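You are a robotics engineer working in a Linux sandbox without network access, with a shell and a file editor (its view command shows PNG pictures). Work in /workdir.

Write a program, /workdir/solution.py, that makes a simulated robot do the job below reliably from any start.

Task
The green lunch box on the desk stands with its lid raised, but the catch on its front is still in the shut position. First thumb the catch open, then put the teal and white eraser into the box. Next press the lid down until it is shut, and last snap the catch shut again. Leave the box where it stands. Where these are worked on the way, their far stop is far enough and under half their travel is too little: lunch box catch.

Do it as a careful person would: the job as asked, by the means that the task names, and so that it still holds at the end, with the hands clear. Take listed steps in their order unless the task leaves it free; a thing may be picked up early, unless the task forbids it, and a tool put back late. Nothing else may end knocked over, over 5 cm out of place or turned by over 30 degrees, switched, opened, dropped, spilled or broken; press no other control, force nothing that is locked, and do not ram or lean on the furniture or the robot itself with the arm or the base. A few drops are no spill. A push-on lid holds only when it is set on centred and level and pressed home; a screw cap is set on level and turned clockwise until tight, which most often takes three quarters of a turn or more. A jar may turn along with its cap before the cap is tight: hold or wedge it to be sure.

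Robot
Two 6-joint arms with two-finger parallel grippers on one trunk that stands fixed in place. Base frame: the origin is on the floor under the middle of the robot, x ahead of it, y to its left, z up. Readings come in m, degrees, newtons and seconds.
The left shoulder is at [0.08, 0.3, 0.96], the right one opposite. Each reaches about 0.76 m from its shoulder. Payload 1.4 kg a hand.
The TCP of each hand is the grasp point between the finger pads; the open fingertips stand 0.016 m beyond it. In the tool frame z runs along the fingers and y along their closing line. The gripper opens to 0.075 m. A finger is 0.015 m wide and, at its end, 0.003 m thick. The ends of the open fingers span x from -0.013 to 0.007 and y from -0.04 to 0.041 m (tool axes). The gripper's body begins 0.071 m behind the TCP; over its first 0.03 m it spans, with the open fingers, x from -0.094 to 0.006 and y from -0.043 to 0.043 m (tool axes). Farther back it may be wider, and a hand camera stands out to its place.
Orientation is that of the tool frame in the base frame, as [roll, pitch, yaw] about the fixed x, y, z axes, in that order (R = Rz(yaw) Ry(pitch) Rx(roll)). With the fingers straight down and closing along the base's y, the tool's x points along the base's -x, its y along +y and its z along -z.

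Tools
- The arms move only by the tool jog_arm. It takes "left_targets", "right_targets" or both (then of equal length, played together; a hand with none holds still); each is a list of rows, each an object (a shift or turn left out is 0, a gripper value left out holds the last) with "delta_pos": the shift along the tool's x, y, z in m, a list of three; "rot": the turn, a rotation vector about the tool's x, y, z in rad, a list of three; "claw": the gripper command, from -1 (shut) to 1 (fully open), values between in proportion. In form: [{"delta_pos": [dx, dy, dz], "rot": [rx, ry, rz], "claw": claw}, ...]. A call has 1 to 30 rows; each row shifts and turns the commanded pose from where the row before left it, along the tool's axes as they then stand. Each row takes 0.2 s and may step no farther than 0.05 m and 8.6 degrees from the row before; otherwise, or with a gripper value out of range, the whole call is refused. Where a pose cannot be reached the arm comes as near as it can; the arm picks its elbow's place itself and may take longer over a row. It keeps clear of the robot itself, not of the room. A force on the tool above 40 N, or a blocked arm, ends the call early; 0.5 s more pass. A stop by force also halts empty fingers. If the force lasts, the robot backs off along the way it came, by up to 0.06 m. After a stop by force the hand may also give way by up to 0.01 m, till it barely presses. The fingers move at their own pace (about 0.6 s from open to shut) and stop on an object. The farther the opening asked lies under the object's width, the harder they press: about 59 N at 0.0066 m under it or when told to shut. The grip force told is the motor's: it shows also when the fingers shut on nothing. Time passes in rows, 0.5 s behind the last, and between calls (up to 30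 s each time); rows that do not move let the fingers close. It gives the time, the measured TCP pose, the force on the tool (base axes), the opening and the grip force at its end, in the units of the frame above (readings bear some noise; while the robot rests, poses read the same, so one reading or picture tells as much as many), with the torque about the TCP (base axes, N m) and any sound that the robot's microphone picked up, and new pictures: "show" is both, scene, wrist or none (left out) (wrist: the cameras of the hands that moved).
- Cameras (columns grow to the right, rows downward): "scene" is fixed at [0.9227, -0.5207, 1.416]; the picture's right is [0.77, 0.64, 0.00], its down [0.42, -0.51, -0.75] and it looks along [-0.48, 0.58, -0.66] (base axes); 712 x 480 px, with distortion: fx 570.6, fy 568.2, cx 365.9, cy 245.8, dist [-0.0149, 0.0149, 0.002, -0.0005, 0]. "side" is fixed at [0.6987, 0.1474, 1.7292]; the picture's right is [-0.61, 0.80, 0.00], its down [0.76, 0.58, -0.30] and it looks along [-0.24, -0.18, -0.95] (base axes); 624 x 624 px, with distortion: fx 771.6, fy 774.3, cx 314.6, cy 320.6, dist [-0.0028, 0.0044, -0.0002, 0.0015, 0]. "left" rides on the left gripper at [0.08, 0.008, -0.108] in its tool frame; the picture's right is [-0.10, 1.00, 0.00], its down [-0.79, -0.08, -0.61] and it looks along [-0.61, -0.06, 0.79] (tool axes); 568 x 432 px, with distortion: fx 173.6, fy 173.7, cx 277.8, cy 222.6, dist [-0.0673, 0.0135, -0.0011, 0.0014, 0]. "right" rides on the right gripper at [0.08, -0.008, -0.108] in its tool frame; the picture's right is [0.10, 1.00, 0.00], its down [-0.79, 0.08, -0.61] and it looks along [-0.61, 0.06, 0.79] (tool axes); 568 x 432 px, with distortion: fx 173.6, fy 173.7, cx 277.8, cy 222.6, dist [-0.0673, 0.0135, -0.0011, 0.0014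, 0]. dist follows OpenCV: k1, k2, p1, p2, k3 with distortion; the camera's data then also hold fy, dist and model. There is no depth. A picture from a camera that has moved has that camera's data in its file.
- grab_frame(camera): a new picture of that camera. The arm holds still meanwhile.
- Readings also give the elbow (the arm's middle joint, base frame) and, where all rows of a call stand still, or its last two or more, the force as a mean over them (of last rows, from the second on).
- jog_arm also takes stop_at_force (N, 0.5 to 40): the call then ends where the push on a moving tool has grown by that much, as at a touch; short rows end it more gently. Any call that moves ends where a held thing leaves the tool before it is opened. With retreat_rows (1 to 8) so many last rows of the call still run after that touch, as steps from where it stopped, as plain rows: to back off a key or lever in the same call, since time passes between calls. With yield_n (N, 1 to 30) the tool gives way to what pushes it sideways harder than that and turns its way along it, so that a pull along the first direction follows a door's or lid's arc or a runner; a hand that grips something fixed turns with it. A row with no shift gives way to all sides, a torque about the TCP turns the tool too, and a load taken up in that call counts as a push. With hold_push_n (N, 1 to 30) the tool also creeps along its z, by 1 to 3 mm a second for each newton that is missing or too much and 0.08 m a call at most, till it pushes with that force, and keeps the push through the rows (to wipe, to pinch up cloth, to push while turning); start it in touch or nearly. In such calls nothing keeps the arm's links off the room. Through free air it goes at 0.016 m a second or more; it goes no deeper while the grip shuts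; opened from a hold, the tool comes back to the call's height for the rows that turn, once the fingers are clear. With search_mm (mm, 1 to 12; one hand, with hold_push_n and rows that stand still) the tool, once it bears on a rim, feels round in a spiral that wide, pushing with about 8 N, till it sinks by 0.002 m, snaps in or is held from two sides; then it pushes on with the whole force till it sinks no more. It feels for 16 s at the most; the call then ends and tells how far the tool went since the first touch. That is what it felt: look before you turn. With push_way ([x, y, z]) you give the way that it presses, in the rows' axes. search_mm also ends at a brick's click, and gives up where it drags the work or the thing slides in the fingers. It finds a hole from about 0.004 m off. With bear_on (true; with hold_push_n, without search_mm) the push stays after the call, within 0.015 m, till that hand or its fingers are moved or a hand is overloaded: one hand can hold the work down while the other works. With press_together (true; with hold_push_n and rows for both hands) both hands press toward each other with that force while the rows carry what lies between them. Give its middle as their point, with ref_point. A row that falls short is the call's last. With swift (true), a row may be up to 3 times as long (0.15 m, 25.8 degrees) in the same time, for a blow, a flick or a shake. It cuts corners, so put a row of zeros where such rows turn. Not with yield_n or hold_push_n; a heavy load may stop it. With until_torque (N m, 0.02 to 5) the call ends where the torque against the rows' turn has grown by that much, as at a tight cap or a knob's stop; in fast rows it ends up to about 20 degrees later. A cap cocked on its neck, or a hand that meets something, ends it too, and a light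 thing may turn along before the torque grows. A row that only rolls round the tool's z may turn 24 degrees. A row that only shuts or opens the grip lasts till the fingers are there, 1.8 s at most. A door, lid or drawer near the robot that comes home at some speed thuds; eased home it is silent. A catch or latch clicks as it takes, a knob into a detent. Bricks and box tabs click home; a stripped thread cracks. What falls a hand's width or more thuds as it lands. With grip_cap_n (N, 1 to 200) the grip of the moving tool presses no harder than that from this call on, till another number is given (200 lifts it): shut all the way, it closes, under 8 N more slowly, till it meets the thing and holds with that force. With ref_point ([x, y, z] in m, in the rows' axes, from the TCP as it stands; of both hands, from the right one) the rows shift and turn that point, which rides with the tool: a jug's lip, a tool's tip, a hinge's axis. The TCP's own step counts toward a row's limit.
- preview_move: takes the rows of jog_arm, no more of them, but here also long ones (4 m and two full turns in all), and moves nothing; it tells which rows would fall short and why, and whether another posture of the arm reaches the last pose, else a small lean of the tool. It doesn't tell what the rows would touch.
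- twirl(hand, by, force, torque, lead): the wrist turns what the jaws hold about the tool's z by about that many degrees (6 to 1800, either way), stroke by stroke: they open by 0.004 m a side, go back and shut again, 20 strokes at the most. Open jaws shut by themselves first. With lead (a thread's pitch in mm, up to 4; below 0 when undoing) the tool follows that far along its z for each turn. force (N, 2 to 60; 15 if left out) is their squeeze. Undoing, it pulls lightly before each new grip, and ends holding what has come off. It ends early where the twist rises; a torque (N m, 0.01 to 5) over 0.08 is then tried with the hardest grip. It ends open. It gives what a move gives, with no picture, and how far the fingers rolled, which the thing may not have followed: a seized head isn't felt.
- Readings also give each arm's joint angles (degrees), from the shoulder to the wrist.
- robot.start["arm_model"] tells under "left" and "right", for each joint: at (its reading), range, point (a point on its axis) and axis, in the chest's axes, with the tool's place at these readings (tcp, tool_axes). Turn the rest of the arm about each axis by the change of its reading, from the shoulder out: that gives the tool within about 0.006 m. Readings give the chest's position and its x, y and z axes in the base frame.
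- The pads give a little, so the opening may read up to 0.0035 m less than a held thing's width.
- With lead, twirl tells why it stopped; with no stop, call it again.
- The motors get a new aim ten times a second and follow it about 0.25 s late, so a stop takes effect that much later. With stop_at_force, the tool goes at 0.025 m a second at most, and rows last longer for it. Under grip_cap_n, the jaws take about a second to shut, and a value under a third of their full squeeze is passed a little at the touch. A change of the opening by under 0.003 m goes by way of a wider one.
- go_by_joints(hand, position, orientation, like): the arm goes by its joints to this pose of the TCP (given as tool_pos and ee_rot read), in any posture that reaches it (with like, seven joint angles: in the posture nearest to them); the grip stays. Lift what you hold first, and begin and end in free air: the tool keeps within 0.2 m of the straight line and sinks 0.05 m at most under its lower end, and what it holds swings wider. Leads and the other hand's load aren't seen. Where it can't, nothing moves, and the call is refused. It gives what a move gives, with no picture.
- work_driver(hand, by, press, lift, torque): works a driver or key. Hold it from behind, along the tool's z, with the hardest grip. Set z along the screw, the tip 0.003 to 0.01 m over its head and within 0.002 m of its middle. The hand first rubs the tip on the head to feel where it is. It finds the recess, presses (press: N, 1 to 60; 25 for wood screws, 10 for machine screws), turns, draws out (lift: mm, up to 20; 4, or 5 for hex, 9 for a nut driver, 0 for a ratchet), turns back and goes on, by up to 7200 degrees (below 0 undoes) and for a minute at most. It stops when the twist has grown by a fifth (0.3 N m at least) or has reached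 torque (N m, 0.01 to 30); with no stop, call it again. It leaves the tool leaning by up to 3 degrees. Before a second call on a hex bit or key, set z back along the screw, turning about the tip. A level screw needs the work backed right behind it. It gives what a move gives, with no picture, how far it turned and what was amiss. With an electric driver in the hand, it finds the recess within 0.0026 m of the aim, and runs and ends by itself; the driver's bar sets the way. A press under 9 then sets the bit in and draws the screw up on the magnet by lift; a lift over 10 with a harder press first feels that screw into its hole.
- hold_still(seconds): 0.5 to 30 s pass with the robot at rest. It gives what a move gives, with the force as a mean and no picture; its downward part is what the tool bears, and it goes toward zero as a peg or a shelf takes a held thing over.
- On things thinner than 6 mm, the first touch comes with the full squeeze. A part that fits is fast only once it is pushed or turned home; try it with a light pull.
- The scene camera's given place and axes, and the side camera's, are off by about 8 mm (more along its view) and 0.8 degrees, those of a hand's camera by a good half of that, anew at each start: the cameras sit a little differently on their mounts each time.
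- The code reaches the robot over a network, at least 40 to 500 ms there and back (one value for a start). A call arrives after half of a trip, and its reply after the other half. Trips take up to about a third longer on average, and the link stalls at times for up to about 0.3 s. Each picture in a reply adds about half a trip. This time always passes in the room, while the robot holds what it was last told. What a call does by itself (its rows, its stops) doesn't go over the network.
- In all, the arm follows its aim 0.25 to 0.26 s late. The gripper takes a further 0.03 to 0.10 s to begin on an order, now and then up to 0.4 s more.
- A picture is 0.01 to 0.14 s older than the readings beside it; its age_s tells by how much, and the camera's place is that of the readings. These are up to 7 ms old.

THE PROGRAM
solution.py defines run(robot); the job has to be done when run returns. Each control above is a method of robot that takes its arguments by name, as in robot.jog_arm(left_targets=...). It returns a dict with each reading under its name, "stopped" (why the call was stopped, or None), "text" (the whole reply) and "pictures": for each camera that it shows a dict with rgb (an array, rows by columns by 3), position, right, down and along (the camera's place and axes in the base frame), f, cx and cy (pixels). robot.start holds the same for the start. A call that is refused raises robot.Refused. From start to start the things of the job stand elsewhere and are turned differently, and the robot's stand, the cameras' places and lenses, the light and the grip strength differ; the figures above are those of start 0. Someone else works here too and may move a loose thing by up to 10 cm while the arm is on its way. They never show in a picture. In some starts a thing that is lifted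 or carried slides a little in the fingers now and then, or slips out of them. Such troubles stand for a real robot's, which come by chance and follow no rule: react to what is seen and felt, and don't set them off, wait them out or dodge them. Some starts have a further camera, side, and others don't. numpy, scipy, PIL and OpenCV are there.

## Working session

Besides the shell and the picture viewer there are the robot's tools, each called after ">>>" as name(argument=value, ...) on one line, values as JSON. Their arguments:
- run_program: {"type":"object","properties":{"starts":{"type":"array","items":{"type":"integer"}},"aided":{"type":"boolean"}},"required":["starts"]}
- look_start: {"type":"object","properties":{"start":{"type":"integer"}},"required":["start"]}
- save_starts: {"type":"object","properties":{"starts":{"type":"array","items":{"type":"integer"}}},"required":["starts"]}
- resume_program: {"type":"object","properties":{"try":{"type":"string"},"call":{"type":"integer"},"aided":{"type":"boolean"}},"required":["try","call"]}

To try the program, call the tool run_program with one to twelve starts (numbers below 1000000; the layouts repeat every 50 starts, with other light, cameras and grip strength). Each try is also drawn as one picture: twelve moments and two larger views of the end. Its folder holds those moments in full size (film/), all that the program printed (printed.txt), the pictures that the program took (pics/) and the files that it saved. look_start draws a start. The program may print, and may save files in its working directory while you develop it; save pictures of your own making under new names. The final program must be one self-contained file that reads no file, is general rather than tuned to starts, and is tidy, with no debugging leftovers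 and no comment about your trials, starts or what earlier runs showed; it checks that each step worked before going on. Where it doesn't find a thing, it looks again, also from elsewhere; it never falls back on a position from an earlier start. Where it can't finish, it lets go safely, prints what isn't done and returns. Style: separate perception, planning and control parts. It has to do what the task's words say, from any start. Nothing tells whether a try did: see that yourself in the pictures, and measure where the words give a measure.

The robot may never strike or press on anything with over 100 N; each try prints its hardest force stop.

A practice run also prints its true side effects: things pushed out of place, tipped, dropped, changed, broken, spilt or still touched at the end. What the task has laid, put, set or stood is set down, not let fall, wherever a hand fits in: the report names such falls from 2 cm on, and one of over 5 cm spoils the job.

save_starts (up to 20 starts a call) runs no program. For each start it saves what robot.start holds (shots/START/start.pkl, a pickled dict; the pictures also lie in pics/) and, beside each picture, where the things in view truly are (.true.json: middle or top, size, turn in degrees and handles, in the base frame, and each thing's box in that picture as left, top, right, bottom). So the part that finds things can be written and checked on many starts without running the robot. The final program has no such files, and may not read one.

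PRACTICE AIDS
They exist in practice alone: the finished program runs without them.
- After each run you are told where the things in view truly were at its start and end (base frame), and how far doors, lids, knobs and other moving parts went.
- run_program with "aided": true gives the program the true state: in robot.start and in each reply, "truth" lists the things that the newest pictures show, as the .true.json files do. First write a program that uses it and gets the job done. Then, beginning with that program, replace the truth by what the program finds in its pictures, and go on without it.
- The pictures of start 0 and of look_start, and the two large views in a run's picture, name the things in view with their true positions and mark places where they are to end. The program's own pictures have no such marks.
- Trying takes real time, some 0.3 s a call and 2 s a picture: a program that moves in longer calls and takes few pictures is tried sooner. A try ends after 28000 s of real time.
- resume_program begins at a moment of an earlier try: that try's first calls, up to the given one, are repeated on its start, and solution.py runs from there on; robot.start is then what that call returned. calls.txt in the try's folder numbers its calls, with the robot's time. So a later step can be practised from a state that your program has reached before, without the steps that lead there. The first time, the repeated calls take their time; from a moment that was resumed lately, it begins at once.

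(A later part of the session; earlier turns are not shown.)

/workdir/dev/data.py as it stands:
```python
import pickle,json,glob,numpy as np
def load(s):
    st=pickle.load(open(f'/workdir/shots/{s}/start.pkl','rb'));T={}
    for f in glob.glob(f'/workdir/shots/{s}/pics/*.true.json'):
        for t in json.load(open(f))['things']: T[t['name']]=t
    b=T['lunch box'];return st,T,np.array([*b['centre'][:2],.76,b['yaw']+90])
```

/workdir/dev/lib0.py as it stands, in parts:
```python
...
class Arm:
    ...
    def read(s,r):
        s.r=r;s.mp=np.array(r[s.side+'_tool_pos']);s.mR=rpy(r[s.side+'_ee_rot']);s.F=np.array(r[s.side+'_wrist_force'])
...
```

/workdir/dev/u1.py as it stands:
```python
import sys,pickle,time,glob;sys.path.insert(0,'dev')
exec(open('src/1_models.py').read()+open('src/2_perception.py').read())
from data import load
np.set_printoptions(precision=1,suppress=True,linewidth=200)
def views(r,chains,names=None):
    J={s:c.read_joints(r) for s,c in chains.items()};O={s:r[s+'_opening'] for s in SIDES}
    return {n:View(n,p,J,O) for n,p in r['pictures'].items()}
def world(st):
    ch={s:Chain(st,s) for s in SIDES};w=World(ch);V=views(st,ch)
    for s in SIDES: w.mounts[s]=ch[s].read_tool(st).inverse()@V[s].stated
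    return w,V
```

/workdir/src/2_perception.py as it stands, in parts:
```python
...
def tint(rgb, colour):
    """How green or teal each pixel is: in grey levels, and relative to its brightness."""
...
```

View /workdir/dev/m1.png

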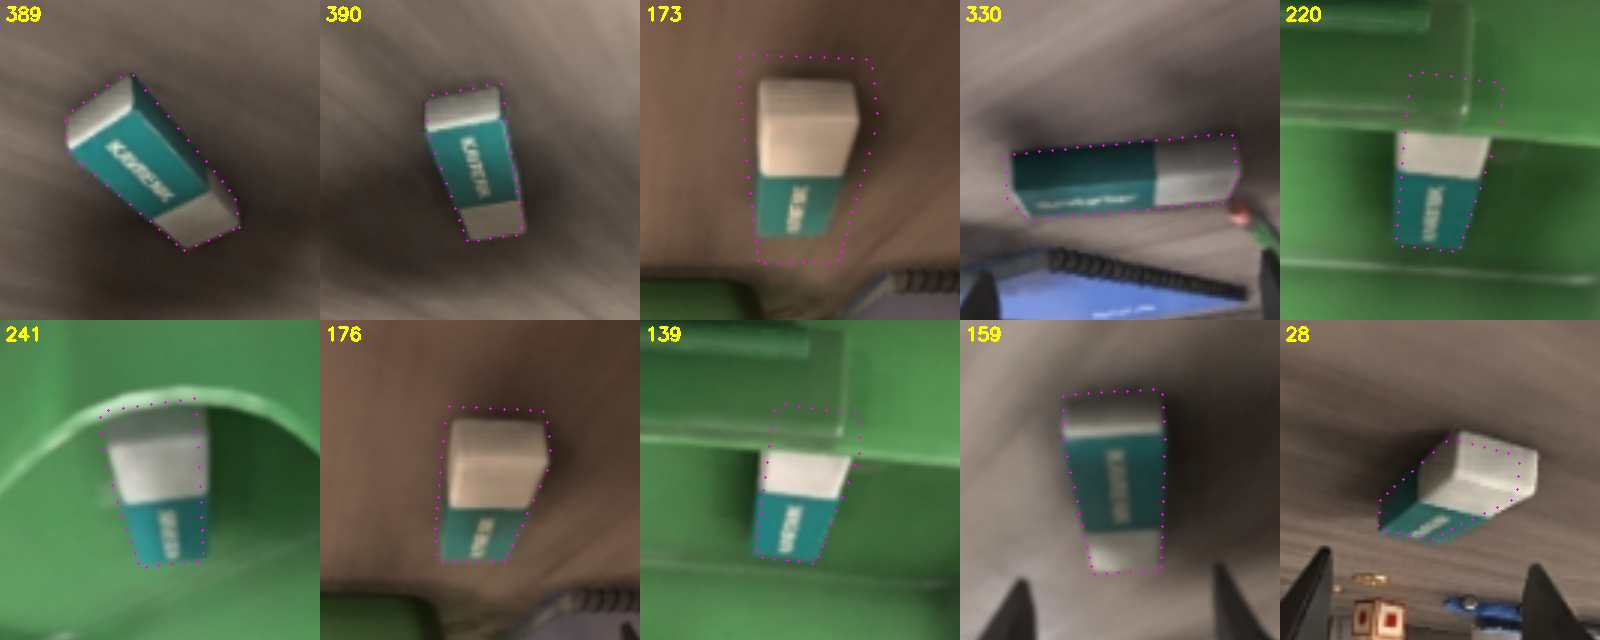

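>>> run_program(starts=[312,362,301,304,307,310,313,316,319,322,325,328])

```text
start 312: the program ran to its end; ended at 295 s after 155 calls; force stops 0; side effects: none; picture: runs/027_start312/film.png
truly, at the start (base frame, m): lunch box catch middle [0.534, -0.102, 0.807], turned to 0.0 degrees (shut 0.0, open 80.0); eraser middle [0.568, 0.209, 0.766], turned 65.0 degrees; lunch box middle [0.611, -0.09, 0.781], turned -81.0 degrees; lunch box lid middle [0.684, -0.079, 0.881], turned to 75.0 degrees (shut 0.0, open 105.0); coin middle [0.75, 0.25, 0.761], turned -90.0 degrees; tumbler middle [0.78, -0.27, 0.806], turned -90.0 degrees; rear wheel middle [0.791, 0.41, 0.766], turned to 0.0 degrees (shut 0.0, open 360.0); toy car middle [0.798, 0.39, 0.773], turned -70.0 degrees; front wheel middle [0.805, 0.37, 0.766], turned to 0.0 degrees (shut 0.0, open 360.0); sponge middle [0.77, -0.51, 0.778]
truly, at the end (base frame, m): lunch box catch middle [0.534, -0.102, 0.807], turned to 0.0 degrees (shut 0.0, open 80.0); lunch box middle [0.611, -0.091, 0.781], turned -82.0 degrees; lunch box lid middle [0.608, -0.091, 0.827], turned to -0.0 degrees (shut 0.0, open 105.0)
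truly, parts that move: lunch box catch turns from 0 (shut) to 80 (open) degrees: 0 at the start, 0 to 80 on the way, 0 at the end; lunch box lid turns from 0 (shut) to 105 (open) degrees: 75 at the start, -0 to 105 on the way, -0 at the end; rear wheel turns from 0 (shut) to 360 (open) degrees: 0 at the start, 0 to 0 on the way, 0 at the end; front wheel turns from 0 (shut) to 360 (open) degrees: 0 at the start, 0 to 0 on the way, 0 at the end; right hutch drawer slides from 0 (shut) to 150 (open) mm: 0 at the start, 0 to 0 on the way, 0 at the end; radio volume knob turns from 0 (shut) to 270 (open) degrees: 0 at the start, 0 to 0 on the way, 0 at the end
Done: the eraser is in the lunch box, and lid and catch are shut.

start 362: the program ran to its end; ended at 294 s after 155 calls; force stops 0; side effects: none; picture: runs/027_start362/film.png
truly, at the start (base frame, m): lunch box catch middle [0.534, -0.102, 0.807], turned to 0.0 degrees (shut 0.0, open 80.0); eraser middle [0.568, 0.209, 0.766], turned 65.0 degrees; lunch box middle [0.611, -0.09, 0.781], turned -81.0 degrees; lunch box lid middle [0.684, -0.079, 0.881], turned to 75.0 degrees (shut 0.0, open 105.0); coin middle [0.75, 0.25, 0.761], turned -90.0 degrees; tumbler middle [0.78, -0.27, 0.806], turned -90.0 degrees; rear wheel middle [0.791, 0.41, 0.766], turned to 0.0 degrees (shut 0.0, open 360.0); toy car middle [0.798, 0.39, 0.773], turned -70.0 degrees; front wheel middle [0.805, 0.37, 0.766], turned to 0.0 degrees (shut 0.0, open 360.0); sponge middle [0.77, -0.51, 0.778]
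truly, at the end (base frame, m): lunch box catch middle [0.533, -0.103, 0.807], turned to 0.0 degrees (shut 0.0, open 80.0); lunch box middle [0.61, -0.091, 0.781], turned -82.0 degrees; lunch box lid middle [0.608, -0.092, 0.827], turned to -0.0 degrees (shut 0.0, open 105.0)
truly, parts that move: lunch box catch turns from 0 (shut) to 80 (open) degrees: 0 at the start, 0 to 80 on the way, 0 at the end; lunch box lid turns from 0 (shut) to 105 (open) degrees: 75 at the start, -0 to 105 on the way, -0 at the end; rear wheel turns from 0 (shut) to 360 (open) degrees: 0 at the start, 0 to 0 on the way, 0 at the end; front wheel turns from 0 (shut) to 360 (open) degrees: 0 at the start, 0 to 0 on the way, 0 at the end; right hutch drawer slides from 0 (shut) to 150 (open) mm: 0 at the start, 0 to 0 on the way, 0 at the end; radio volume knob turns from 0 (shut) to 270 (open) degrees: 0 at the start, 0 to 0 on the way, 0 at the end
Done: the eraser is in the lunch box, and lid and catch are shut.

start 301: the program ran to its end; ended at 278 s after 151 calls; force stops 0; side effects: none; picture: runs/027_start301/film.png
truly, at the start (base frame, m): lunch box catch middle [0.441, -0.05, 0.807], turned to 0.0 degrees (shut 0.0, open 80.0); eraser middle [0.429, 0.154, 0.766], turned -130.0 degrees; lunch box middle [0.519, -0.05, 0.781], turned -90.0 degrees; lunch box lid middle [0.593, -0.05, 0.881], turned to 75.0 degrees (shut 0.0, open 105.0); front wheel middle [0.676, 0.42, 0.766], turned to 0.0 degrees (shut 0.0, open 360.0); toy car middle [0.669, 0.44, 0.773], turned -70.0 degrees; coin middle [0.7, 0.3, 0.761], turned -90.0 degrees; rear wheel middle [0.662, 0.46, 0.766], turned to 0.0 degrees (shut 0.0, open 360.0); tumbler middle [0.73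, -0.22, 0.806], turned -90.0 degrees; sponge middle [0.72, -0.46, 0.778]; pencil middle [0.729, 0.14, 0.764], turned -8.0 degrees; coin middle [0.78, 0.3, 0.761], turned -90.0 degrees; letter block middle [0.779, 0.4, 0.777], turned -102.0 degrees; coin middle [0.79, 0.245, 0.761], turned -90.0 degrees; water bottle middle [0.83, -0.32, 0.866], turned -90.0 degrees; lid middle [0.83, -0.32, 0.97], turned -90.0 degrees
truly, at the end (base frame, m): lunch box catch middle [0.44, -0.05, 0.807], turned to 0.0 degrees (shut 0.0, open 80.0); lunch box middle [0.518, -0.05, 0.781], turned -90.0 degrees; lunch box lid middle [0.516, -0.05, 0.827], turned to -0.0 degrees (shut 0.0, open 105.0); toy car middle [0.669, 0.44, 0.773], turned -70.0 degrees; rear wheel middle [0.662, 0.46, 0.766], turned to 0.0 degrees (shut 0.0, open 360.0); front wheel middle [0.676, 0.42, 0.766], turned to 0.0 degrees (shut 0.0, open 360.0); coin middle [0.7, 0.3, 0.761], turned -90.0 degrees; sponge middle [0.72, -0.46, 0.778]; tumbler middle [0.73, -0.22, 0.806], turned -90.0 degrees
truly, parts that move: lunch box catch turns from 0 (shut) to 80 (open) degrees: 0 at the start, 0 to 80 on the way, 0 at the end; lunch box lid turns from 0 (shut) to 105 (open) degrees: 75 at the start, -0 to 105 on the way, -0 at the end; front wheel turns from 0 (shut) to 360 (open) degrees: 0 at the start, 0 to 0 on the way, 0 at the end; rear wheel turns from 0 (shut) to 360 (open) degrees: 0 at the start, 0 to 0 on the way, 0 at the end
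Done: the eraser is in the lunch box, and lid and catch are shut.

start 304: the program ran to its end; ended at 297 s after 153 calls; force stops 0; side effects: none; picture: runs/027_start304/film.png
truly, at the start (base frame, m): lunch box catch middle [0.423, -0.082, 0.807], turned to 0.0 degrees (shut 0.0, open 80.0); eraser middle [0.651, 0.166, 0.766], turned 155.0 degrees; lunch box middle [0.501, -0.087, 0.781], turned -94.0 degrees; lunch box lid middle [0.575, -0.092, 0.881], turned to 75.0 degrees (shut 0.0, open 105.0); coin middle [0.7, 0.25, 0.761], turned -90.0 degrees; tumbler middle [0.73, -0.27, 0.806], turned -90.0 degrees; toy car middle [0.722, 0.39, 0.773], turned -70.0 degrees; rear wheel middle [0.715, 0.41, 0.766], turned to 0.0 degrees (shut 0.0, open 360.0); front wheel middle [0.729, 0.37, 0.766], turned to 0.0 degrees (shut 0.0, open 360.0); sponge middle [0.72, -0.51, 0.778]; coin middle [0.78, 0.25, 0.761], turned -90.0 degrees; coin middle [0.79, 0.195, 0.761], turned -90.0 degrees; water bottle middle [0.83, -0.37, 0.866], turned -90.0 degrees; lid middle [0.83, -0.37, 0.97], turned -90.0 degrees
truly, at the end (base frame, m): lunch box catch middle [0.422, -0.084, 0.807], turned to 0.0 degrees (shut 0.0, open 80.0); lunch box middle [0.5, -0.089, 0.781], turned -94.0 degrees; lunch box lid middle [0.497, -0.089, 0.827], turned to -0.0 degrees (shut 0.0, open 105.0); coin middle [0.7, 0.25, 0.761], turned -90.0 degrees; rear wheel middle [0.715, 0.41, 0.766], turned to 0.0 degrees (shut 0.0, open 360.0); toy car middle [0.722, 0.39, 0.773], turned -70.0 degrees; front wheel middle [0.729, 0.37, 0.766], turned to 0.0 degrees (shut 0.0, open 360.0); tumbler middle [0.73, -0.27, 0.806], turned -90.0 degrees; sponge middle [0.72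, -0.51, 0.778]
truly, parts that move: lunch box catch turns from 0 (shut) to 80 (open) degrees: 0 at the start, 0 to 80 on the way, 0 at the end; lunch box lid turns from 0 (shut) to 105 (open) degrees: 75 at the start, -0 to 105 on the way, -0 at the end; rear wheel turns from 0 (shut) to 360 (open) degrees: 0 at the start, 0 to 0 on the way, 0 at the end; front wheel turns from 0 (shut) to 360 (open) degrees: 0 at the start, 0 to 0 on the way, 0 at the end
Done: the eraser is in the lunch box, and lid and catch are shut.

start 307: the program ran to its end; ended at 326 s after 155 calls; force stops 0; side effects: none; picture: runs/027_start307/film.png
truly, at the start (base frame, m): lunch box catch middle [0.461, -0.05, 0.807], turned to 0.0 degrees (shut 0.0, open 80.0); eraser middle [0.42, 0.077, 0.766], turned 145.0 degrees; lunch box middle [0.539, -0.05, 0.781], turned -90.0 degrees; lunch box lid middle [0.613, -0.05, 0.881], turned to 75.0 degrees (shut 0.0, open 105.0); coin middle [0.65, 0.3, 0.761], turned -90.0 degrees; tumbler middle [0.68, -0.22, 0.806], turned -90.0 degrees; sponge middle [0.67, -0.46, 0.778]; front wheel middle [0.696, 0.42, 0.766], turned to 0.0 degrees (shut 0.0, open 360.0); toy car middle [0.689, 0.44, 0.773], turned -70.0 degrees; rear wheel middle [0.682, 0.46, 0.766], turned to 0.0 degrees (shut 0.0, open 360.0); coin middle [0.73, 0.3, 0.761], turned -90.0 degrees; coin middle [0.74, 0.245, 0.761], turned -90.0 degrees; water bottle middle [0.78, -0.32, 0.866], turned -90.0 degrees; lid middle [0.78, -0.32, 0.97], turned -90.0 degrees; pencil middle [0.749, 0.14, 0.764], turned -8.0 degrees; letter block middle [0.799, 0.4, 0.777], turned -102.0 degrees
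truly, at the end (base frame, m): lunch box catch middle [0.459, -0.053, 0.807], turned to 0.0 degrees (shut 0.0, open 80.0); lunch box middle [0.538, -0.052, 0.781], turned -90.0 degrees; lunch box lid middle [0.535, -0.052, 0.827], turned to -0.0 degrees (shut 0.0, open 105.0); coin middle [0.65, 0.3, 0.761], turned -90.0 degrees; sponge middle [0.67, -0.46, 0.778]; toy car middle [0.689, 0.44, 0.773], turned -70.0 degrees; rear wheel middle [0.682, 0.46, 0.766], turned to 0.0 degrees (shut 0.0, open 360.0); front wheel middle [0.696, 0.42, 0.766], turned to 0.0 degrees (shut 0.0, open 360.0); tumbler middle [0.68, -0.22, 0.806], turned -90.0 degrees; coin middle [0.73, 0.3, 0.761], turned -90.0 degrees
truly, parts that move: lunch box catch turns from 0 (shut) to 80 (open) degrees: 0 at the start, 0 to 80 on the way, 0 at the end; lunch box lid turns from 0 (shut) to 105 (open) degrees: 75 at the start, -0 to 105 on the way, -0 at the end; front wheel turns from 0 (shut) to 360 (open) degrees: 0 at the start, 0 to 0 on the way, 0 at the end; rear wheel turns from 0 (shut) to 360 (open) degrees: 0 at the start, 0 to 0 on the way, 0 at the end
Done: the eraser is in the lunch box, and lid and catch are shut.

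start 310: the program ran to its end; ended at 297 s after 159 calls; force stops 0; side effects: none; picture: runs/027_start310/film.png
truly, at the start (base frame, m): lunch box catch middle [0.522, -0.179, 0.807], turned to 0.0 degrees (shut 0.0, open 80.0); eraser middle [0.49, -0.01, 0.766], turned -97.0 degrees; lunch box middle [0.6, -0.179, 0.781], turned -90.0 degrees; lunch box lid middle [0.674, -0.179, 0.881], turned to 75.0 degrees (shut 0.0, open 105.0); rear wheel middle [0.743, 0.331, 0.766], turned to 0.0 degrees (shut 0.0, open 360.0); toy car middle [0.75, 0.311, 0.773], turned -70.0 degrees; front wheel middle [0.757, 0.291, 0.766], turned to 0.0 degrees (shut 0.0, open 360.0); coin middle [0.75, 0.2, 0.761], turned -90.0 degrees; tumbler middle [0.78, -0.32, 0.806], turned -90.0 degrees
truly, at the end (base frame, m): lunch box catch middle [0.521, -0.178, 0.807], turned to 0.0 degrees (shut 0.0, open 80.0); lunch box middle [0.599, -0.179, 0.781], turned -91.0 degrees; lunch box lid middle [0.596, -0.179, 0.827], turned to -0.0 degrees (shut 0.0, open 105.0); rear wheel middle [0.743, 0.331, 0.766], turned to 0.0 degrees (shut 0.0, open 360.0); toy car middle [0.75, 0.311, 0.773], turned -70.0 degrees
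truly, parts that move: lunch box catch turns from 0 (shut) to 80 (open) degrees: 0 at the start, 0 to 80 on the way, 0 at the end; lunch box lid turns from 0 (shut) to 105 (open) degrees: 75 at the start, -0 to 105 on the way, -0 at the end; rear wheel turns from 0 (shut) to 360 (open) degrees: 0 at the start, 0 to 0 on the way, 0 at the end; front wheel turns from 0 (shut) to 360 (open) degrees: 0 at the start, 0 to 0 on the way, 0 at the end; right hutch drawer slides from 0 (shut) to 150 (open) mm: 0 at the start, 0 to 0 on the way, 0 at the end
Done: the eraser is in the lunch box, and lid and catch are shut.

start 313: the program ran to its end; ended at 380 s after 180 calls; force stops 0; side effects: none; picture: runs/027_start313/film.png
truly, at the start (base frame, m): lunch box catch middle [0.439, -0.164, 0.807], turned to 0.0 degrees (shut 0.0, open 80.0); eraser middle [0.532, 0.151, 0.766], turned -129.0 degrees; lunch box middle [0.517, -0.155, 0.781], turned -83.0 degrees; lunch box lid middle [0.59, -0.146, 0.881], turned to 75.0 degrees (shut 0.0, open 105.0); front wheel middle [0.669, 0.42, 0.766], turned to 0.0 degrees (shut 0.0, open 360.0); toy car middle [0.662, 0.44, 0.773], turned -70.0 degrees; rear wheel middle [0.655, 0.46, 0.766], turned to 0.0 degrees (shut 0.0, open 360.0); coin middle [0.7, 0.3, 0.761], turned -90.0 degrees; tumbler middle [0.73, -0.22, 0.806], turned -90.0 degrees; sponge middle [0.72, -0.46, 0.778]; pencil middle [0.722, 0.14, 0.764], turned -8.0 degrees; letter block middle [0.772, 0.4, 0.777], turned -102.0 degrees; coin middle [0.78, 0.3, 0.761], turned -90.0 degrees; coin middle [0.79, 0.245, 0.761], turned -90.0 degrees; water bottle middle [0.83, -0.32, 0.866], turned -90.0 degrees; lid middle [0.83,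 -0.32, 0.97], turned -90.0 degrees
truly, at the end (base frame, m): lunch box catch middle [0.439, -0.164, 0.807], turned to 0.0 degrees (shut 0.0, open 80.0); lunch box middle [0.516, -0.156, 0.781], turned -84.0 degrees; lunch box lid middle [0.514, -0.156, 0.827], turned to -0.0 degrees (shut 0.0, open 105.0); toy car middle [0.662, 0.44, 0.773], turned -70.0 degrees; rear wheel middle [0.655, 0.46, 0.766], turned to 0.0 degrees (shut 0.0, open 360.0); front wheel middle [0.669, 0.42, 0.766], turned to 0.0 degrees (shut 0.0, open 360.0); coin middle [0.7, 0.3, 0.761], turned -90.0 degrees; sponge middle [0.72, -0.46, 0.778]; tumbler middle [0.73, -0.22, 0.806], turned -90.0 degrees
truly, parts that move: lunch box catch turns from 0 (shut) to 80 (open) degrees: 0 at the start, 0 to 80 on the way, 0 at the end; lunch box lid turns from 0 (shut) to 105 (open) degrees: 75 at the start, -0 to 105 on the way, -0 at the end; front wheel turns from 0 (shut) to 360 (open) degrees: 0 at the start, 0 to 0 on the way, 0 at the end; rear wheel turns from 0 (shut) to 360 (open) degrees: 0 at the start, 0 to 0 on the way, 0 at the end
Could not yet put the eraser into the box: the eraser is not where it was.
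Done: the eraser is in the lunch box, and lid and catch are shut.

start 316: the program ran to its end; ended at 336 s after 157 calls; force stops 0; side effects: none; picture: runs/027_start316/film.png
truly, at the start (base frame, m): lunch box catch middle [0.465, -0.104, 0.807], turned to 0.0 degrees (shut 0.0, open 80.0); eraser middle [0.668, 0.051, 0.766], turned 57.0 degrees; lunch box middle [0.542, -0.12, 0.781], turned -102.0 degrees; lunch box lid middle [0.614, -0.135, 0.881], turned to 75.0 degrees (shut 0.0, open 105.0); rear wheel middle [0.743, 0.369, 0.766], turned to 0.0 degrees (shut 0.0, open 360.0); toy car middle [0.75, 0.349, 0.773], turned -70.0 degrees; coin middle [0.75, 0.25, 0.761], turned -90.0 degrees; front wheel middle [0.757, 0.329, 0.766], turned to 0.0 degrees (shut 0.0, open 360.0); tumbler middle [0.78, -0.27, 0.806], turned -90.0 degrees; sponge middle [0.77, -0.51, 0.778]
truly, at the end (base frame, m): lunch box catch middle [0.465, -0.104, 0.807], turned to 0.0 degrees (shut 0.0, open 80.0); lunch box middle [0.541, -0.12, 0.781], turned -102.0 degrees; lunch box lid middle [0.538, -0.12, 0.827], turned to -0.0 degrees (shut 0.0, open 105.0); rear wheel middle [0.743, 0.369, 0.766], turned to 0.0 degrees (shut 0.0, open 360.0); toy car middle [0.75, 0.349, 0.773], turned -70.0 degrees
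truly, parts that move: lunch box catch turns from 0 (shut) to 80 (open) degrees: 0 at the start, 0 to 80 on the way, 0 at the end; lunch box lid turns from 0 (shut) to 105 (open) degrees: 75 at the start, -0 to 105 on the way, -0 at the end; rear wheel turns from 0 (shut) to 360 (open) degrees: 0 at the start, 0 to 0 on the way, 0 at the end; front wheel turns from 0 (shut) to 360 (open) degrees: 0 at the start, 0 to 0 on the way, 0 at the end
Done: the eraser is in the lunch box, and lid and catch are shut.

start 319: the program ran to its end; ended at 289 s after 152 calls; force stops 0; side effects: none; picture: runs/027_start319/film.png
truly, at the start (base frame, m): lunch box catch middle [0.425, -0.1, 0.807], turned to 0.0 degrees (shut 0.0, open 80.0); eraser middle [0.454, 0.123, 0.766], turned -116.0 degrees; lunch box middle [0.502, -0.085, 0.781], turned -79.0 degrees; lunch box lid middle [0.574, -0.071, 0.881], turned to 75.0 degrees (shut 0.0, open 105.0); coin middle [0.65, 0.25, 0.761], turned -90.0 degrees; tumbler middle [0.68, -0.27, 0.806], turned -90.0 degrees; toy car middle [0.688, 0.39, 0.773], turned -70.0 degrees; rear wheel middle [0.681, 0.41, 0.766], turned to 0.0 degrees (shut 0.0, open 360.0); front wheel middle [0.695, 0.37, 0.766], turned to 0.0 degrees (shut 0.0, open 360.0); coin middle [0.73, 0.25, 0.761], turned -90.0 degrees; sponge middle [0.67, -0.51, 0.778]; coin middle [0.74, 0.195, 0.761], turned -90.0 degrees; water bottle middle [0.78, -0.37, 0.866], turned -90.0 degrees; lid middle [0.78, -0.37, 0.97], turned -90.0 degrees; pencil middle [0.748, 0.09, 0.764], turned -8.0 degrees; pen pot middle [0.82, -0.25, 0.809], turned -90.0 degrees
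truly, at the end (base frame, m): lunch box catch middle [0.425, -0.101, 0.807], turned to 0.0 degrees (shut 0.0, open 80.0); lunch box middle [0.502, -0.086, 0.781], turned -79.0 degrees; lunch box lid middle [0.5, -0.087, 0.827], turned to -0.0 degrees (shut 0.0, open 105.0); coin middle [0.65, 0.25, 0.761], turned -90.0 degrees; tumbler middle [0.68, -0.27, 0.806], turned -90.0 degrees; toy car middle [0.688, 0.39, 0.773], turned -70.0 degrees; sponge middle [0.67, -0.51, 0.778]
truly, parts that move: lunch box catch turns from 0 (shut) to 80 (open) degrees: 0 at the start, 0 to 80 on the way, 0 at the end; lunch box lid turns from 0 (shut) to 105 (open) degrees: 75 at the start, -0 to 105 on the way, -0 at the end; rear wheel turns from 0 (shut) to 360 (open) degrees: 0 at the start, 0 to 0 on the way, 0 at the end; front wheel turns from 0 (shut) to 360 (open) degrees: 0 at the start, 0 to 0 on the way, 0 at the end; right hutch drawer slides from 0 (shut) to 150 (open) mm: 0 at the start, 0 to 0 on the way, 0 at the end; radio volume knob turns from 0 (shut) to 270 (open) degrees: 0 at the start, 0 to 0 on the way, 0 at the end
Done: the eraser is in the lunch box, and lid and catch are shut.

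start 322: the program ran to its end; ended at 279 s after 153 calls; force stops 0; side effects: none; picture: runs/027_start322/film.png
truly, at the start (base frame, m): lunch box catch middle [0.429, -0.09, 0.807], turned to 0.0 degrees (shut 0.0, open 80.0); eraser middle [0.465, 0.241, 0.766], turned -163.0 degrees; lunch box middle [0.507, -0.091, 0.781], turned -91.0 degrees; lunch box lid middle [0.581, -0.092, 0.881], turned to 75.0 degrees (shut 0.0, open 105.0); toy car middle [0.677, 0.39, 0.773], turned -70.0 degrees; rear wheel middle [0.67, 0.41, 0.766], turned to 0.0 degrees (shut 0.0, open 360.0); front wheel middle [0.684, 0.37, 0.766], turned to 0.0 degrees (shut 0.0, open 360.0); coin middle [0.7, 0.25, 0.761], turned -90.0 degrees; tumbler middle [0.73, -0.27, 0.806], turned -90.0 degrees; sponge middle [0.72, -0.51, 0.778]; coin middle [0.78, 0.25, 0.761], turned -90.0 degrees; letter block middle [0.787, 0.35, 0.777], turned -102.0 degrees; pencil middle [0.737, 0.09, 0.764], turned -8.0 degrees; coin middle [0.79, 0.195, 0.761], turned -90.0 degrees; water bottle middle [0.83, -0.37, 0.866], turned -90.0 degrees; lid middle [0.83, -0.37, 0.97], turned -90.0 degrees
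truly, at the end (base frame, m): lunch box catch middle [0.428, -0.091, 0.807], turned to 0.0 degrees (shut 0.0, open 80.0); lunch box middle [0.506, -0.091, 0.781], turned -90.0 degrees; lunch box lid middle [0.503, -0.091, 0.827], turned to -0.0 degrees (shut 0.0, open 105.0); rear wheel middle [0.67, 0.41, 0.766], turned to 0.0 degrees (shut 0.0, open 360.0); toy car middle [0.677, 0.39, 0.773], turned -70.0 degrees; front wheel middle [0.684, 0.37, 0.766], turned to 0.0 degrees (shut 0.0, open 360.0); coin middle [0.7, 0.25, 0.761], turned -90.0 degrees; tumbler middle [0.73, -0.27, 0.806], turned -90.0 degrees; sponge middle [0.72, -0.51, 0.778]
truly, parts that move: lunch box catch turns from 0 (shut) to 80 (open) degrees: 0 at the start, 0 to 80 on the way, 0 at the end; lunch box lid turns from 0 (shut) to 105 (open) degrees: 75 at the start, -0 to 105 on the way, -0 at the end; rear wheel turns from 0 (shut) to 360 (open) degrees: 0 at the start, 0 to 0 on the way, 0 at the end; front wheel turns from 0 (shut) to 360 (open) degrees: 0 at the start, 0 to 0 on the way, 0 at the end
Done: the eraser is in the lunch box, and lid and catch are shut.

start 325: the program ran to its end; ended at 343 s after 154 calls; force stops 0; side effects: none; picture: runs/027_start325/film.png
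truly, at the start (base frame, m): lunch box catch middle [0.44, -0.215, 0.807], turned to 0.0 degrees (shut 0.0, open 80.0); eraser middle [0.598, 0.049, 0.766], turned 152.0 degrees; lunch box middle [0.518, -0.205, 0.781], turned -83.0 degrees; lunch box lid middle [0.591, -0.196, 0.881], turned to 75.0 degrees (shut 0.0, open 105.0); rear wheel middle [0.693, 0.331, 0.766], turned to 0.0 degrees (shut 0.0, open 360.0); toy car middle [0.7, 0.311, 0.773], turned -70.0 degrees; front wheel middle [0.707, 0.291, 0.766], turned to 0.0 degrees (shut 0.0, open 360.0); tumbler middle [0.73, -0.32, 0.806], turned -90.0 degrees; coin middle [0.7, 0.2, 0.761], turned -90.0 degrees; coin middle [0.78, 0.2, 0.761], turned -90.0 degrees; notebook middle [0.775, -0.129, 0.766], turned -86.0 degrees; sponge middle [0.72, -0.56, 0.778]; letter block middle [0.81, 0.271, 0.777], turned -102.0 degrees; coin middle [0.79, 0.145, 0.761], turned -90.0 degrees; baseball cap middle [0.791, 0.458, 0.811], turned -65.0 degrees
truly, at the end (base frame, m): lunch box catch middle [0.448, -0.214, 0.807], turned to 0.0 degrees (shut 0.0, open 80.0); lunch box middle [0.525, -0.203, 0.781], turned -82.0 degrees; lunch box lid middle [0.523, -0.204, 0.827], turned to -0.0 degrees (shut 0.0, open 105.0); rear wheel middle [0.693, 0.331, 0.766], turned to 0.0 degrees (shut 0.0, open 360.0); toy car middle [0.7, 0.311, 0.773], turned -70.0 degrees; front wheel middle [0.707, 0.291, 0.766], turned to 0.0 degrees (shut 0.0, open 360.0); tumbler middle [0.73, -0.32, 0.806], turned -90.0 degrees; coin middle [0.7, 0.2, 0.761], turned -90.0 degrees
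truly, parts that move: lunch box catch turns from 0 (shut) to 80 (open) degrees: 0 at the start, 0 to 80 on the way, 0 at the end; lunch box lid turns from 0 (shut) to 105 (open) degrees: 75 at the start, -0 to 105 on the way, -0 at the end; rear wheel turns from 0 (shut) to 360 (open) degrees: 0 at the start, 0 to 0 on the way, 0 at the end; front wheel turns from 0 (shut) to 360 (open) degrees: 0 at the start, 0 to 0 on the way, 0 at the end
Done: the eraser is in the lunch box, and lid and catch are shut.

start 328: the program ran to its end; ended at 292 s after 152 calls; force stops 0; side effects: none; picture: runs/027_start328/film.png
truly, at the start (base frame, m): lunch box catch middle [0.373, -0.147, 0.807], turned to 0.0 degrees (shut 0.0, open 80.0); eraser middle [0.508, 0.116, 0.766], turned 86.0 degrees; lunch box middle [0.45, -0.133, 0.781], turned -80.0 degrees; lunch box lid middle [0.523, -0.12, 0.881], turned to 75.0 degrees (shut 0.0, open 105.0); toy car middle [0.604, 0.39, 0.773], turned -70.0 degrees; front wheel middle [0.611, 0.37, 0.766], turned to 0.0 degrees (shut 0.0, open 360.0); rear wheel middle [0.597, 0.41, 0.766], turned to 0.0 degrees (shut 0.0, open 360.0); coin middle [0.65, 0.25, 0.761], turned -90.0 degrees; tumbler middle [0.68, -0.27, 0.806], turned -90.0 degrees; letter block middle [0.714, 0.35, 0.777], turned -102.0 degrees; sponge middle [0.67, -0.51, 0.778]; pencil middle [0.664, 0.09, 0.764], turned -8.0 degrees; coin middle [0.73, 0.25, 0.761], turned -90.0 degrees; coin middle [0.74, 0.195, 0.761], turned -90.0 degrees; water bottle middle [0.78, -0.37, 0.866], turned -90.0 degrees; notebook middle [0.679, -0.05, 0.766], turned -86.0 degrees
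truly, at the end (base frame, m): lunch box catch middle [0.373, -0.152, 0.807], turned to 0.0 degrees (shut 0.0, open 80.0); eraser middle [0.438, -0.095, 0.77], turned 48.0 degrees; lunch box middle [0.449, -0.136, 0.781], turned -78.0 degrees; lunch box lid middle [0.447, -0.136, 0.827], turned to -0.0 degrees (shut 0.0, open 105.0); rear wheel middle [0.597, 0.41, 0.766], turned to 0.0 degrees (shut 0.0, open 360.0); toy car middle [0.604, 0.39, 0.773], turned -70.0 degrees; front wheel middle [0.611, 0.37, 0.766], turned to 0.0 degrees (shut 0.0, open 360.0); tumbler middle [0.68, -0.27, 0.806], turned -90.0 degrees; coin middle [0.65, 0.25, 0.761], turned -90.0 degrees; sponge middle [0.67, -0.51, 0.778]; letter block middle [0.714, 0.35, 0.777], turned -102.0 degrees; baseball cap middle [0.695, 0.537, 0.811], turned -65.0 degrees; lid middle [0.78, -0.37, 0.97], turned -90.0 degrees
truly, parts that move: lunch box catch turns from 0 (shut) to 80 (open) degrees: 0 at the start, 0 to 80 on the way, 0 at the end; lunch box lid turns from 0 (shut) to 105 (open) degrees: 75 at the start, -0 to 105 on the way, -0 at the end; front wheel turns from 0 (shut) to 360 (open) degrees: 0 at the start, 0 to 0 on the way, 0 at the end; rear wheel turns from 0 (shut) to 360 (open) degrees: 0 at the start, 0 to 0 on the way, 0 at the end
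Done: the eraser is in the lunch box, and lid and catch are shut.
```

```bash
cd /workdir && cp solution.py dev/solution_v2.py && md5sum solution.py && cat > dev/fm2.py <<'E'
# for each run: the last fixed-camera picture with the lid still raised that shows the eraser in the box
import sys,glob,cv2,json,re,numpy as np
tiles=[]
for r in sys.argv[1:]:
    fs=sorted(glob.glob(f'runs/{r}/film/*.png'));row=[]
    for k in (6,7,11):
        im=cv2.imread(fs[k]);b,g,rr=np.moveaxis(cv2.imread(fs[11]).astype(int),-1,0)
        m=np.uint8((g-np.maximum(b,rr))>0.15*(g+15));n,l,s,c=cv2.connectedComponentsWithStats(m);i=1+s[1:,4].argmax();cx,cy=c[i];h=1.3*np.sqrt(s[i,4])
        z=90/h;im=cv2.warpAffine(im,np.array([[z,0,90-z*cx],[0,z,100-z*cy]]),(180,180),flags=cv2.INTER_AREA)
        cv2.putText(im,r[9:]+' '+fs[k].split('_')[-1][:-4],(3,14),0,0.45,(0,255,255),1);row.append(im)
    tiles.append(np.hstack(row))
while len(tiles)%3: tiles.append(tiles[0]*0)
cv2.imwrite('dev/m1.png',np.vstack([np.hstack(tiles[i:i+3]) for i in range(0,len(tiles),3)]))
E
python3 dev/fm2.py $(ls runs | grep ^027) && ls runs/027_start313/pics | grep png | sed -n 28,52p | tr '\n' ' '
```

```text
faefca14d1425411bf458ecbdb24d8cf  solution.py
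066_left.png 067_right.png 068_scene.png 069_side.png 073_right.png 077_right.png 084_scene.png 085_side.png 086_left.png 087_right.png 088_left.png 089_right.png 090_scene.png 091_side.png 095_right.png 099_right.png 101_right.png 112_right.png 113_scene.png 114_side.png 126_right.png 130_left.png 131_right.png 132_scene.png 133_side.png 
```

View /workdir/dev/m1.png

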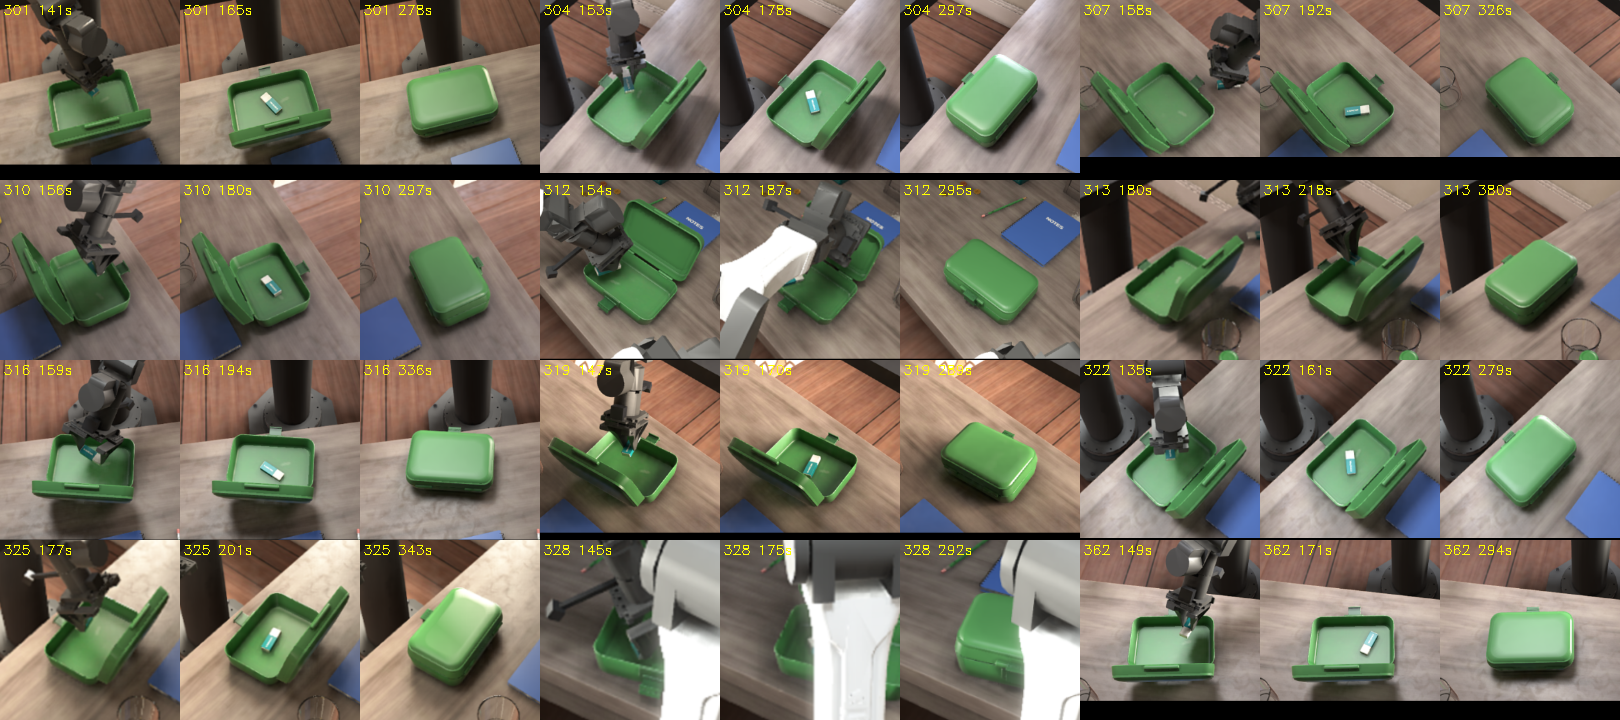

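```bash
cd /workdir && ls runs/027_start312/pics | grep side.png | tr '\n' ' ' && python3 - <<'E'
import cv2,numpy as np,glob
fs=[f'runs/027_start313/pics/{n}.png' for n in ('069_side','073_right','077_right','085_side','133_side')]
s=sorted(glob.glob('runs/027_start312/pics/*_side.png'));fs.append(s[7])
ims=[]
for f in fs:
    im=cv2.resize(cv2.imread(f),(440,380),interpolation=cv2.INTER_AREA);cv2.putText(im,f[14:17]+' '+f.split('/')[-1][:-4],(3,16),0,.55,(0,255,255),2);ims.append(im)
cv2.imwrite('dev/m1.png',np.vstack([np.hstack(ims[:3]),np.hstack(ims[3:])]))
E
```

```text
000_side.png 007_side.png 017_side.png 030_side.png 050_side.png 063_side.png 087_side.png 102_side.png 109_side.png 121_side.png 125_side.png 131_side.png 140_side.png 148_side.png 155_side.png 169_side.png 180_side.png 
```

View /workdir/dev/m1.png

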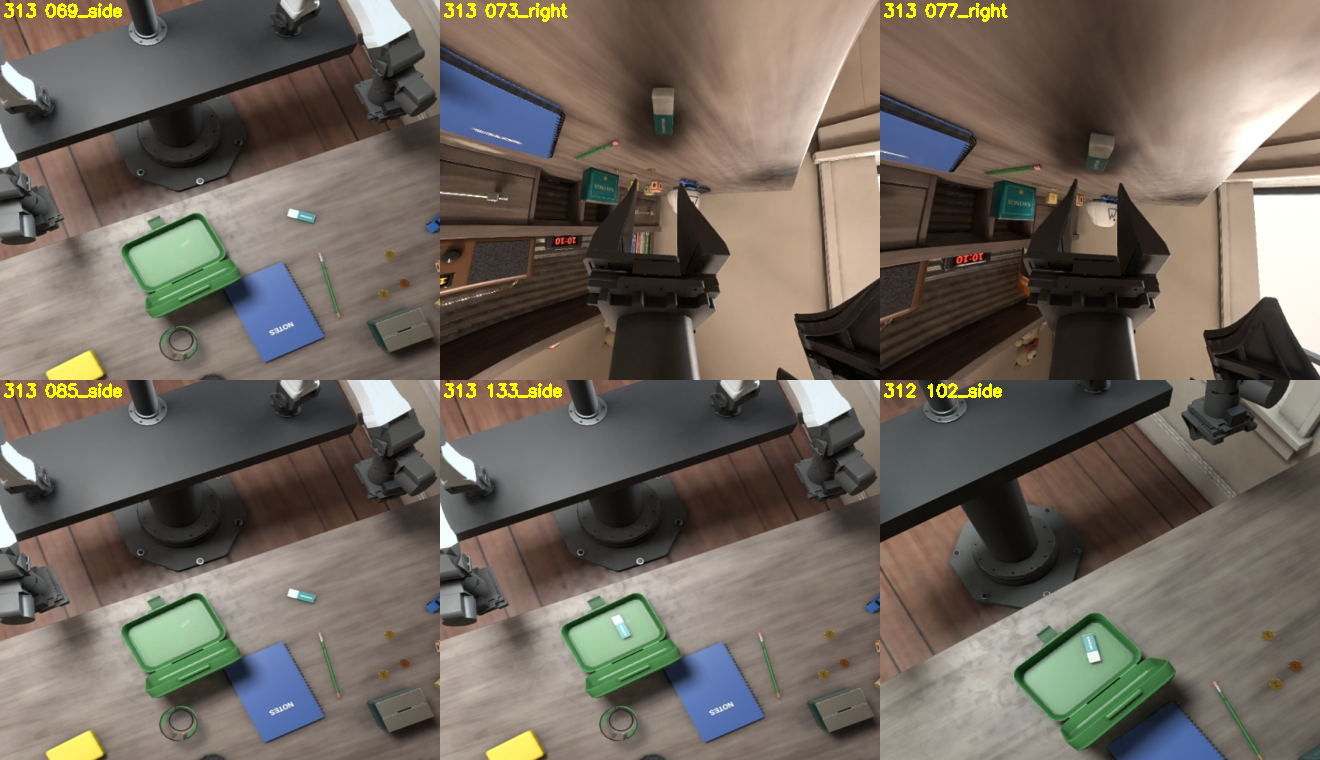

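```bash
cd /workdir && cat > dev/v5.py <<'E'
exec(open('dev/u1.py').read())
tiles=[]
for f,c in (('027_start313/pics/073_right',(287,128)),('027_start313/pics/077_right',(285,175)),('027_start313/pics/099_right',(285,128)),('027_start313/pics/101_right',(285,175))):
    im=cv2.imread(f'runs/{f}.png')[...,::-1];s,r=tint(im,'teal')
    x,y=c;crop=im[y-40:y+40,x-40:x+40];rr=r[y-40:y+40,x-40:x+40]
    m=(crop[...,1].astype(int)>crop[...,0]+3)
    print(f,'sleeve',np.median(crop[m],0),m.sum(),'tint',np.round(np.percentile(rr[m],[25,50,75,95]),2).tolist(),'desk',np.median(crop[~m],0),np.round(np.median(rr[~m]),2))
    tiles.append(np.vstack([cv2.resize(np.clip(crop*2.,0,255).astype(np.uint8),(320,320),interpolation=cv2.INTER_NEAREST),cv2.resize(np.dstack([np.uint8(np.clip((rr+.3)*400,0,255))]*3),(320,320),interpolation=cv2.INTER_NEAREST)]))
cv2.imwrite('dev/m1.png',np.hstack(tiles)[...,::-1])
E
python3 dev/v5.py
```

```text
027_start313/pics/073_right sleeve [34. 59. 51.] 518 tint [0.18, 0.32, 0.39, 0.43] desk [70. 55. 44.] -0.24
027_start313/pics/077_right sleeve [48. 60. 52.] 289 tint [0.11, 0.15, 0.19, 0.21] desk [79. 66. 56.] -0.19
027_start313/pics/099_right sleeve [34. 61. 53.] 562 tint [0.21, 0.35, 0.41, 0.44] desk [73. 57. 47.] -0.24
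027_start313/pics/101_right sleeve [47. 61. 52.] 284 tint [0.11, 0.18, 0.21, 0.29] desk [72. 58. 48.] -0.22
```

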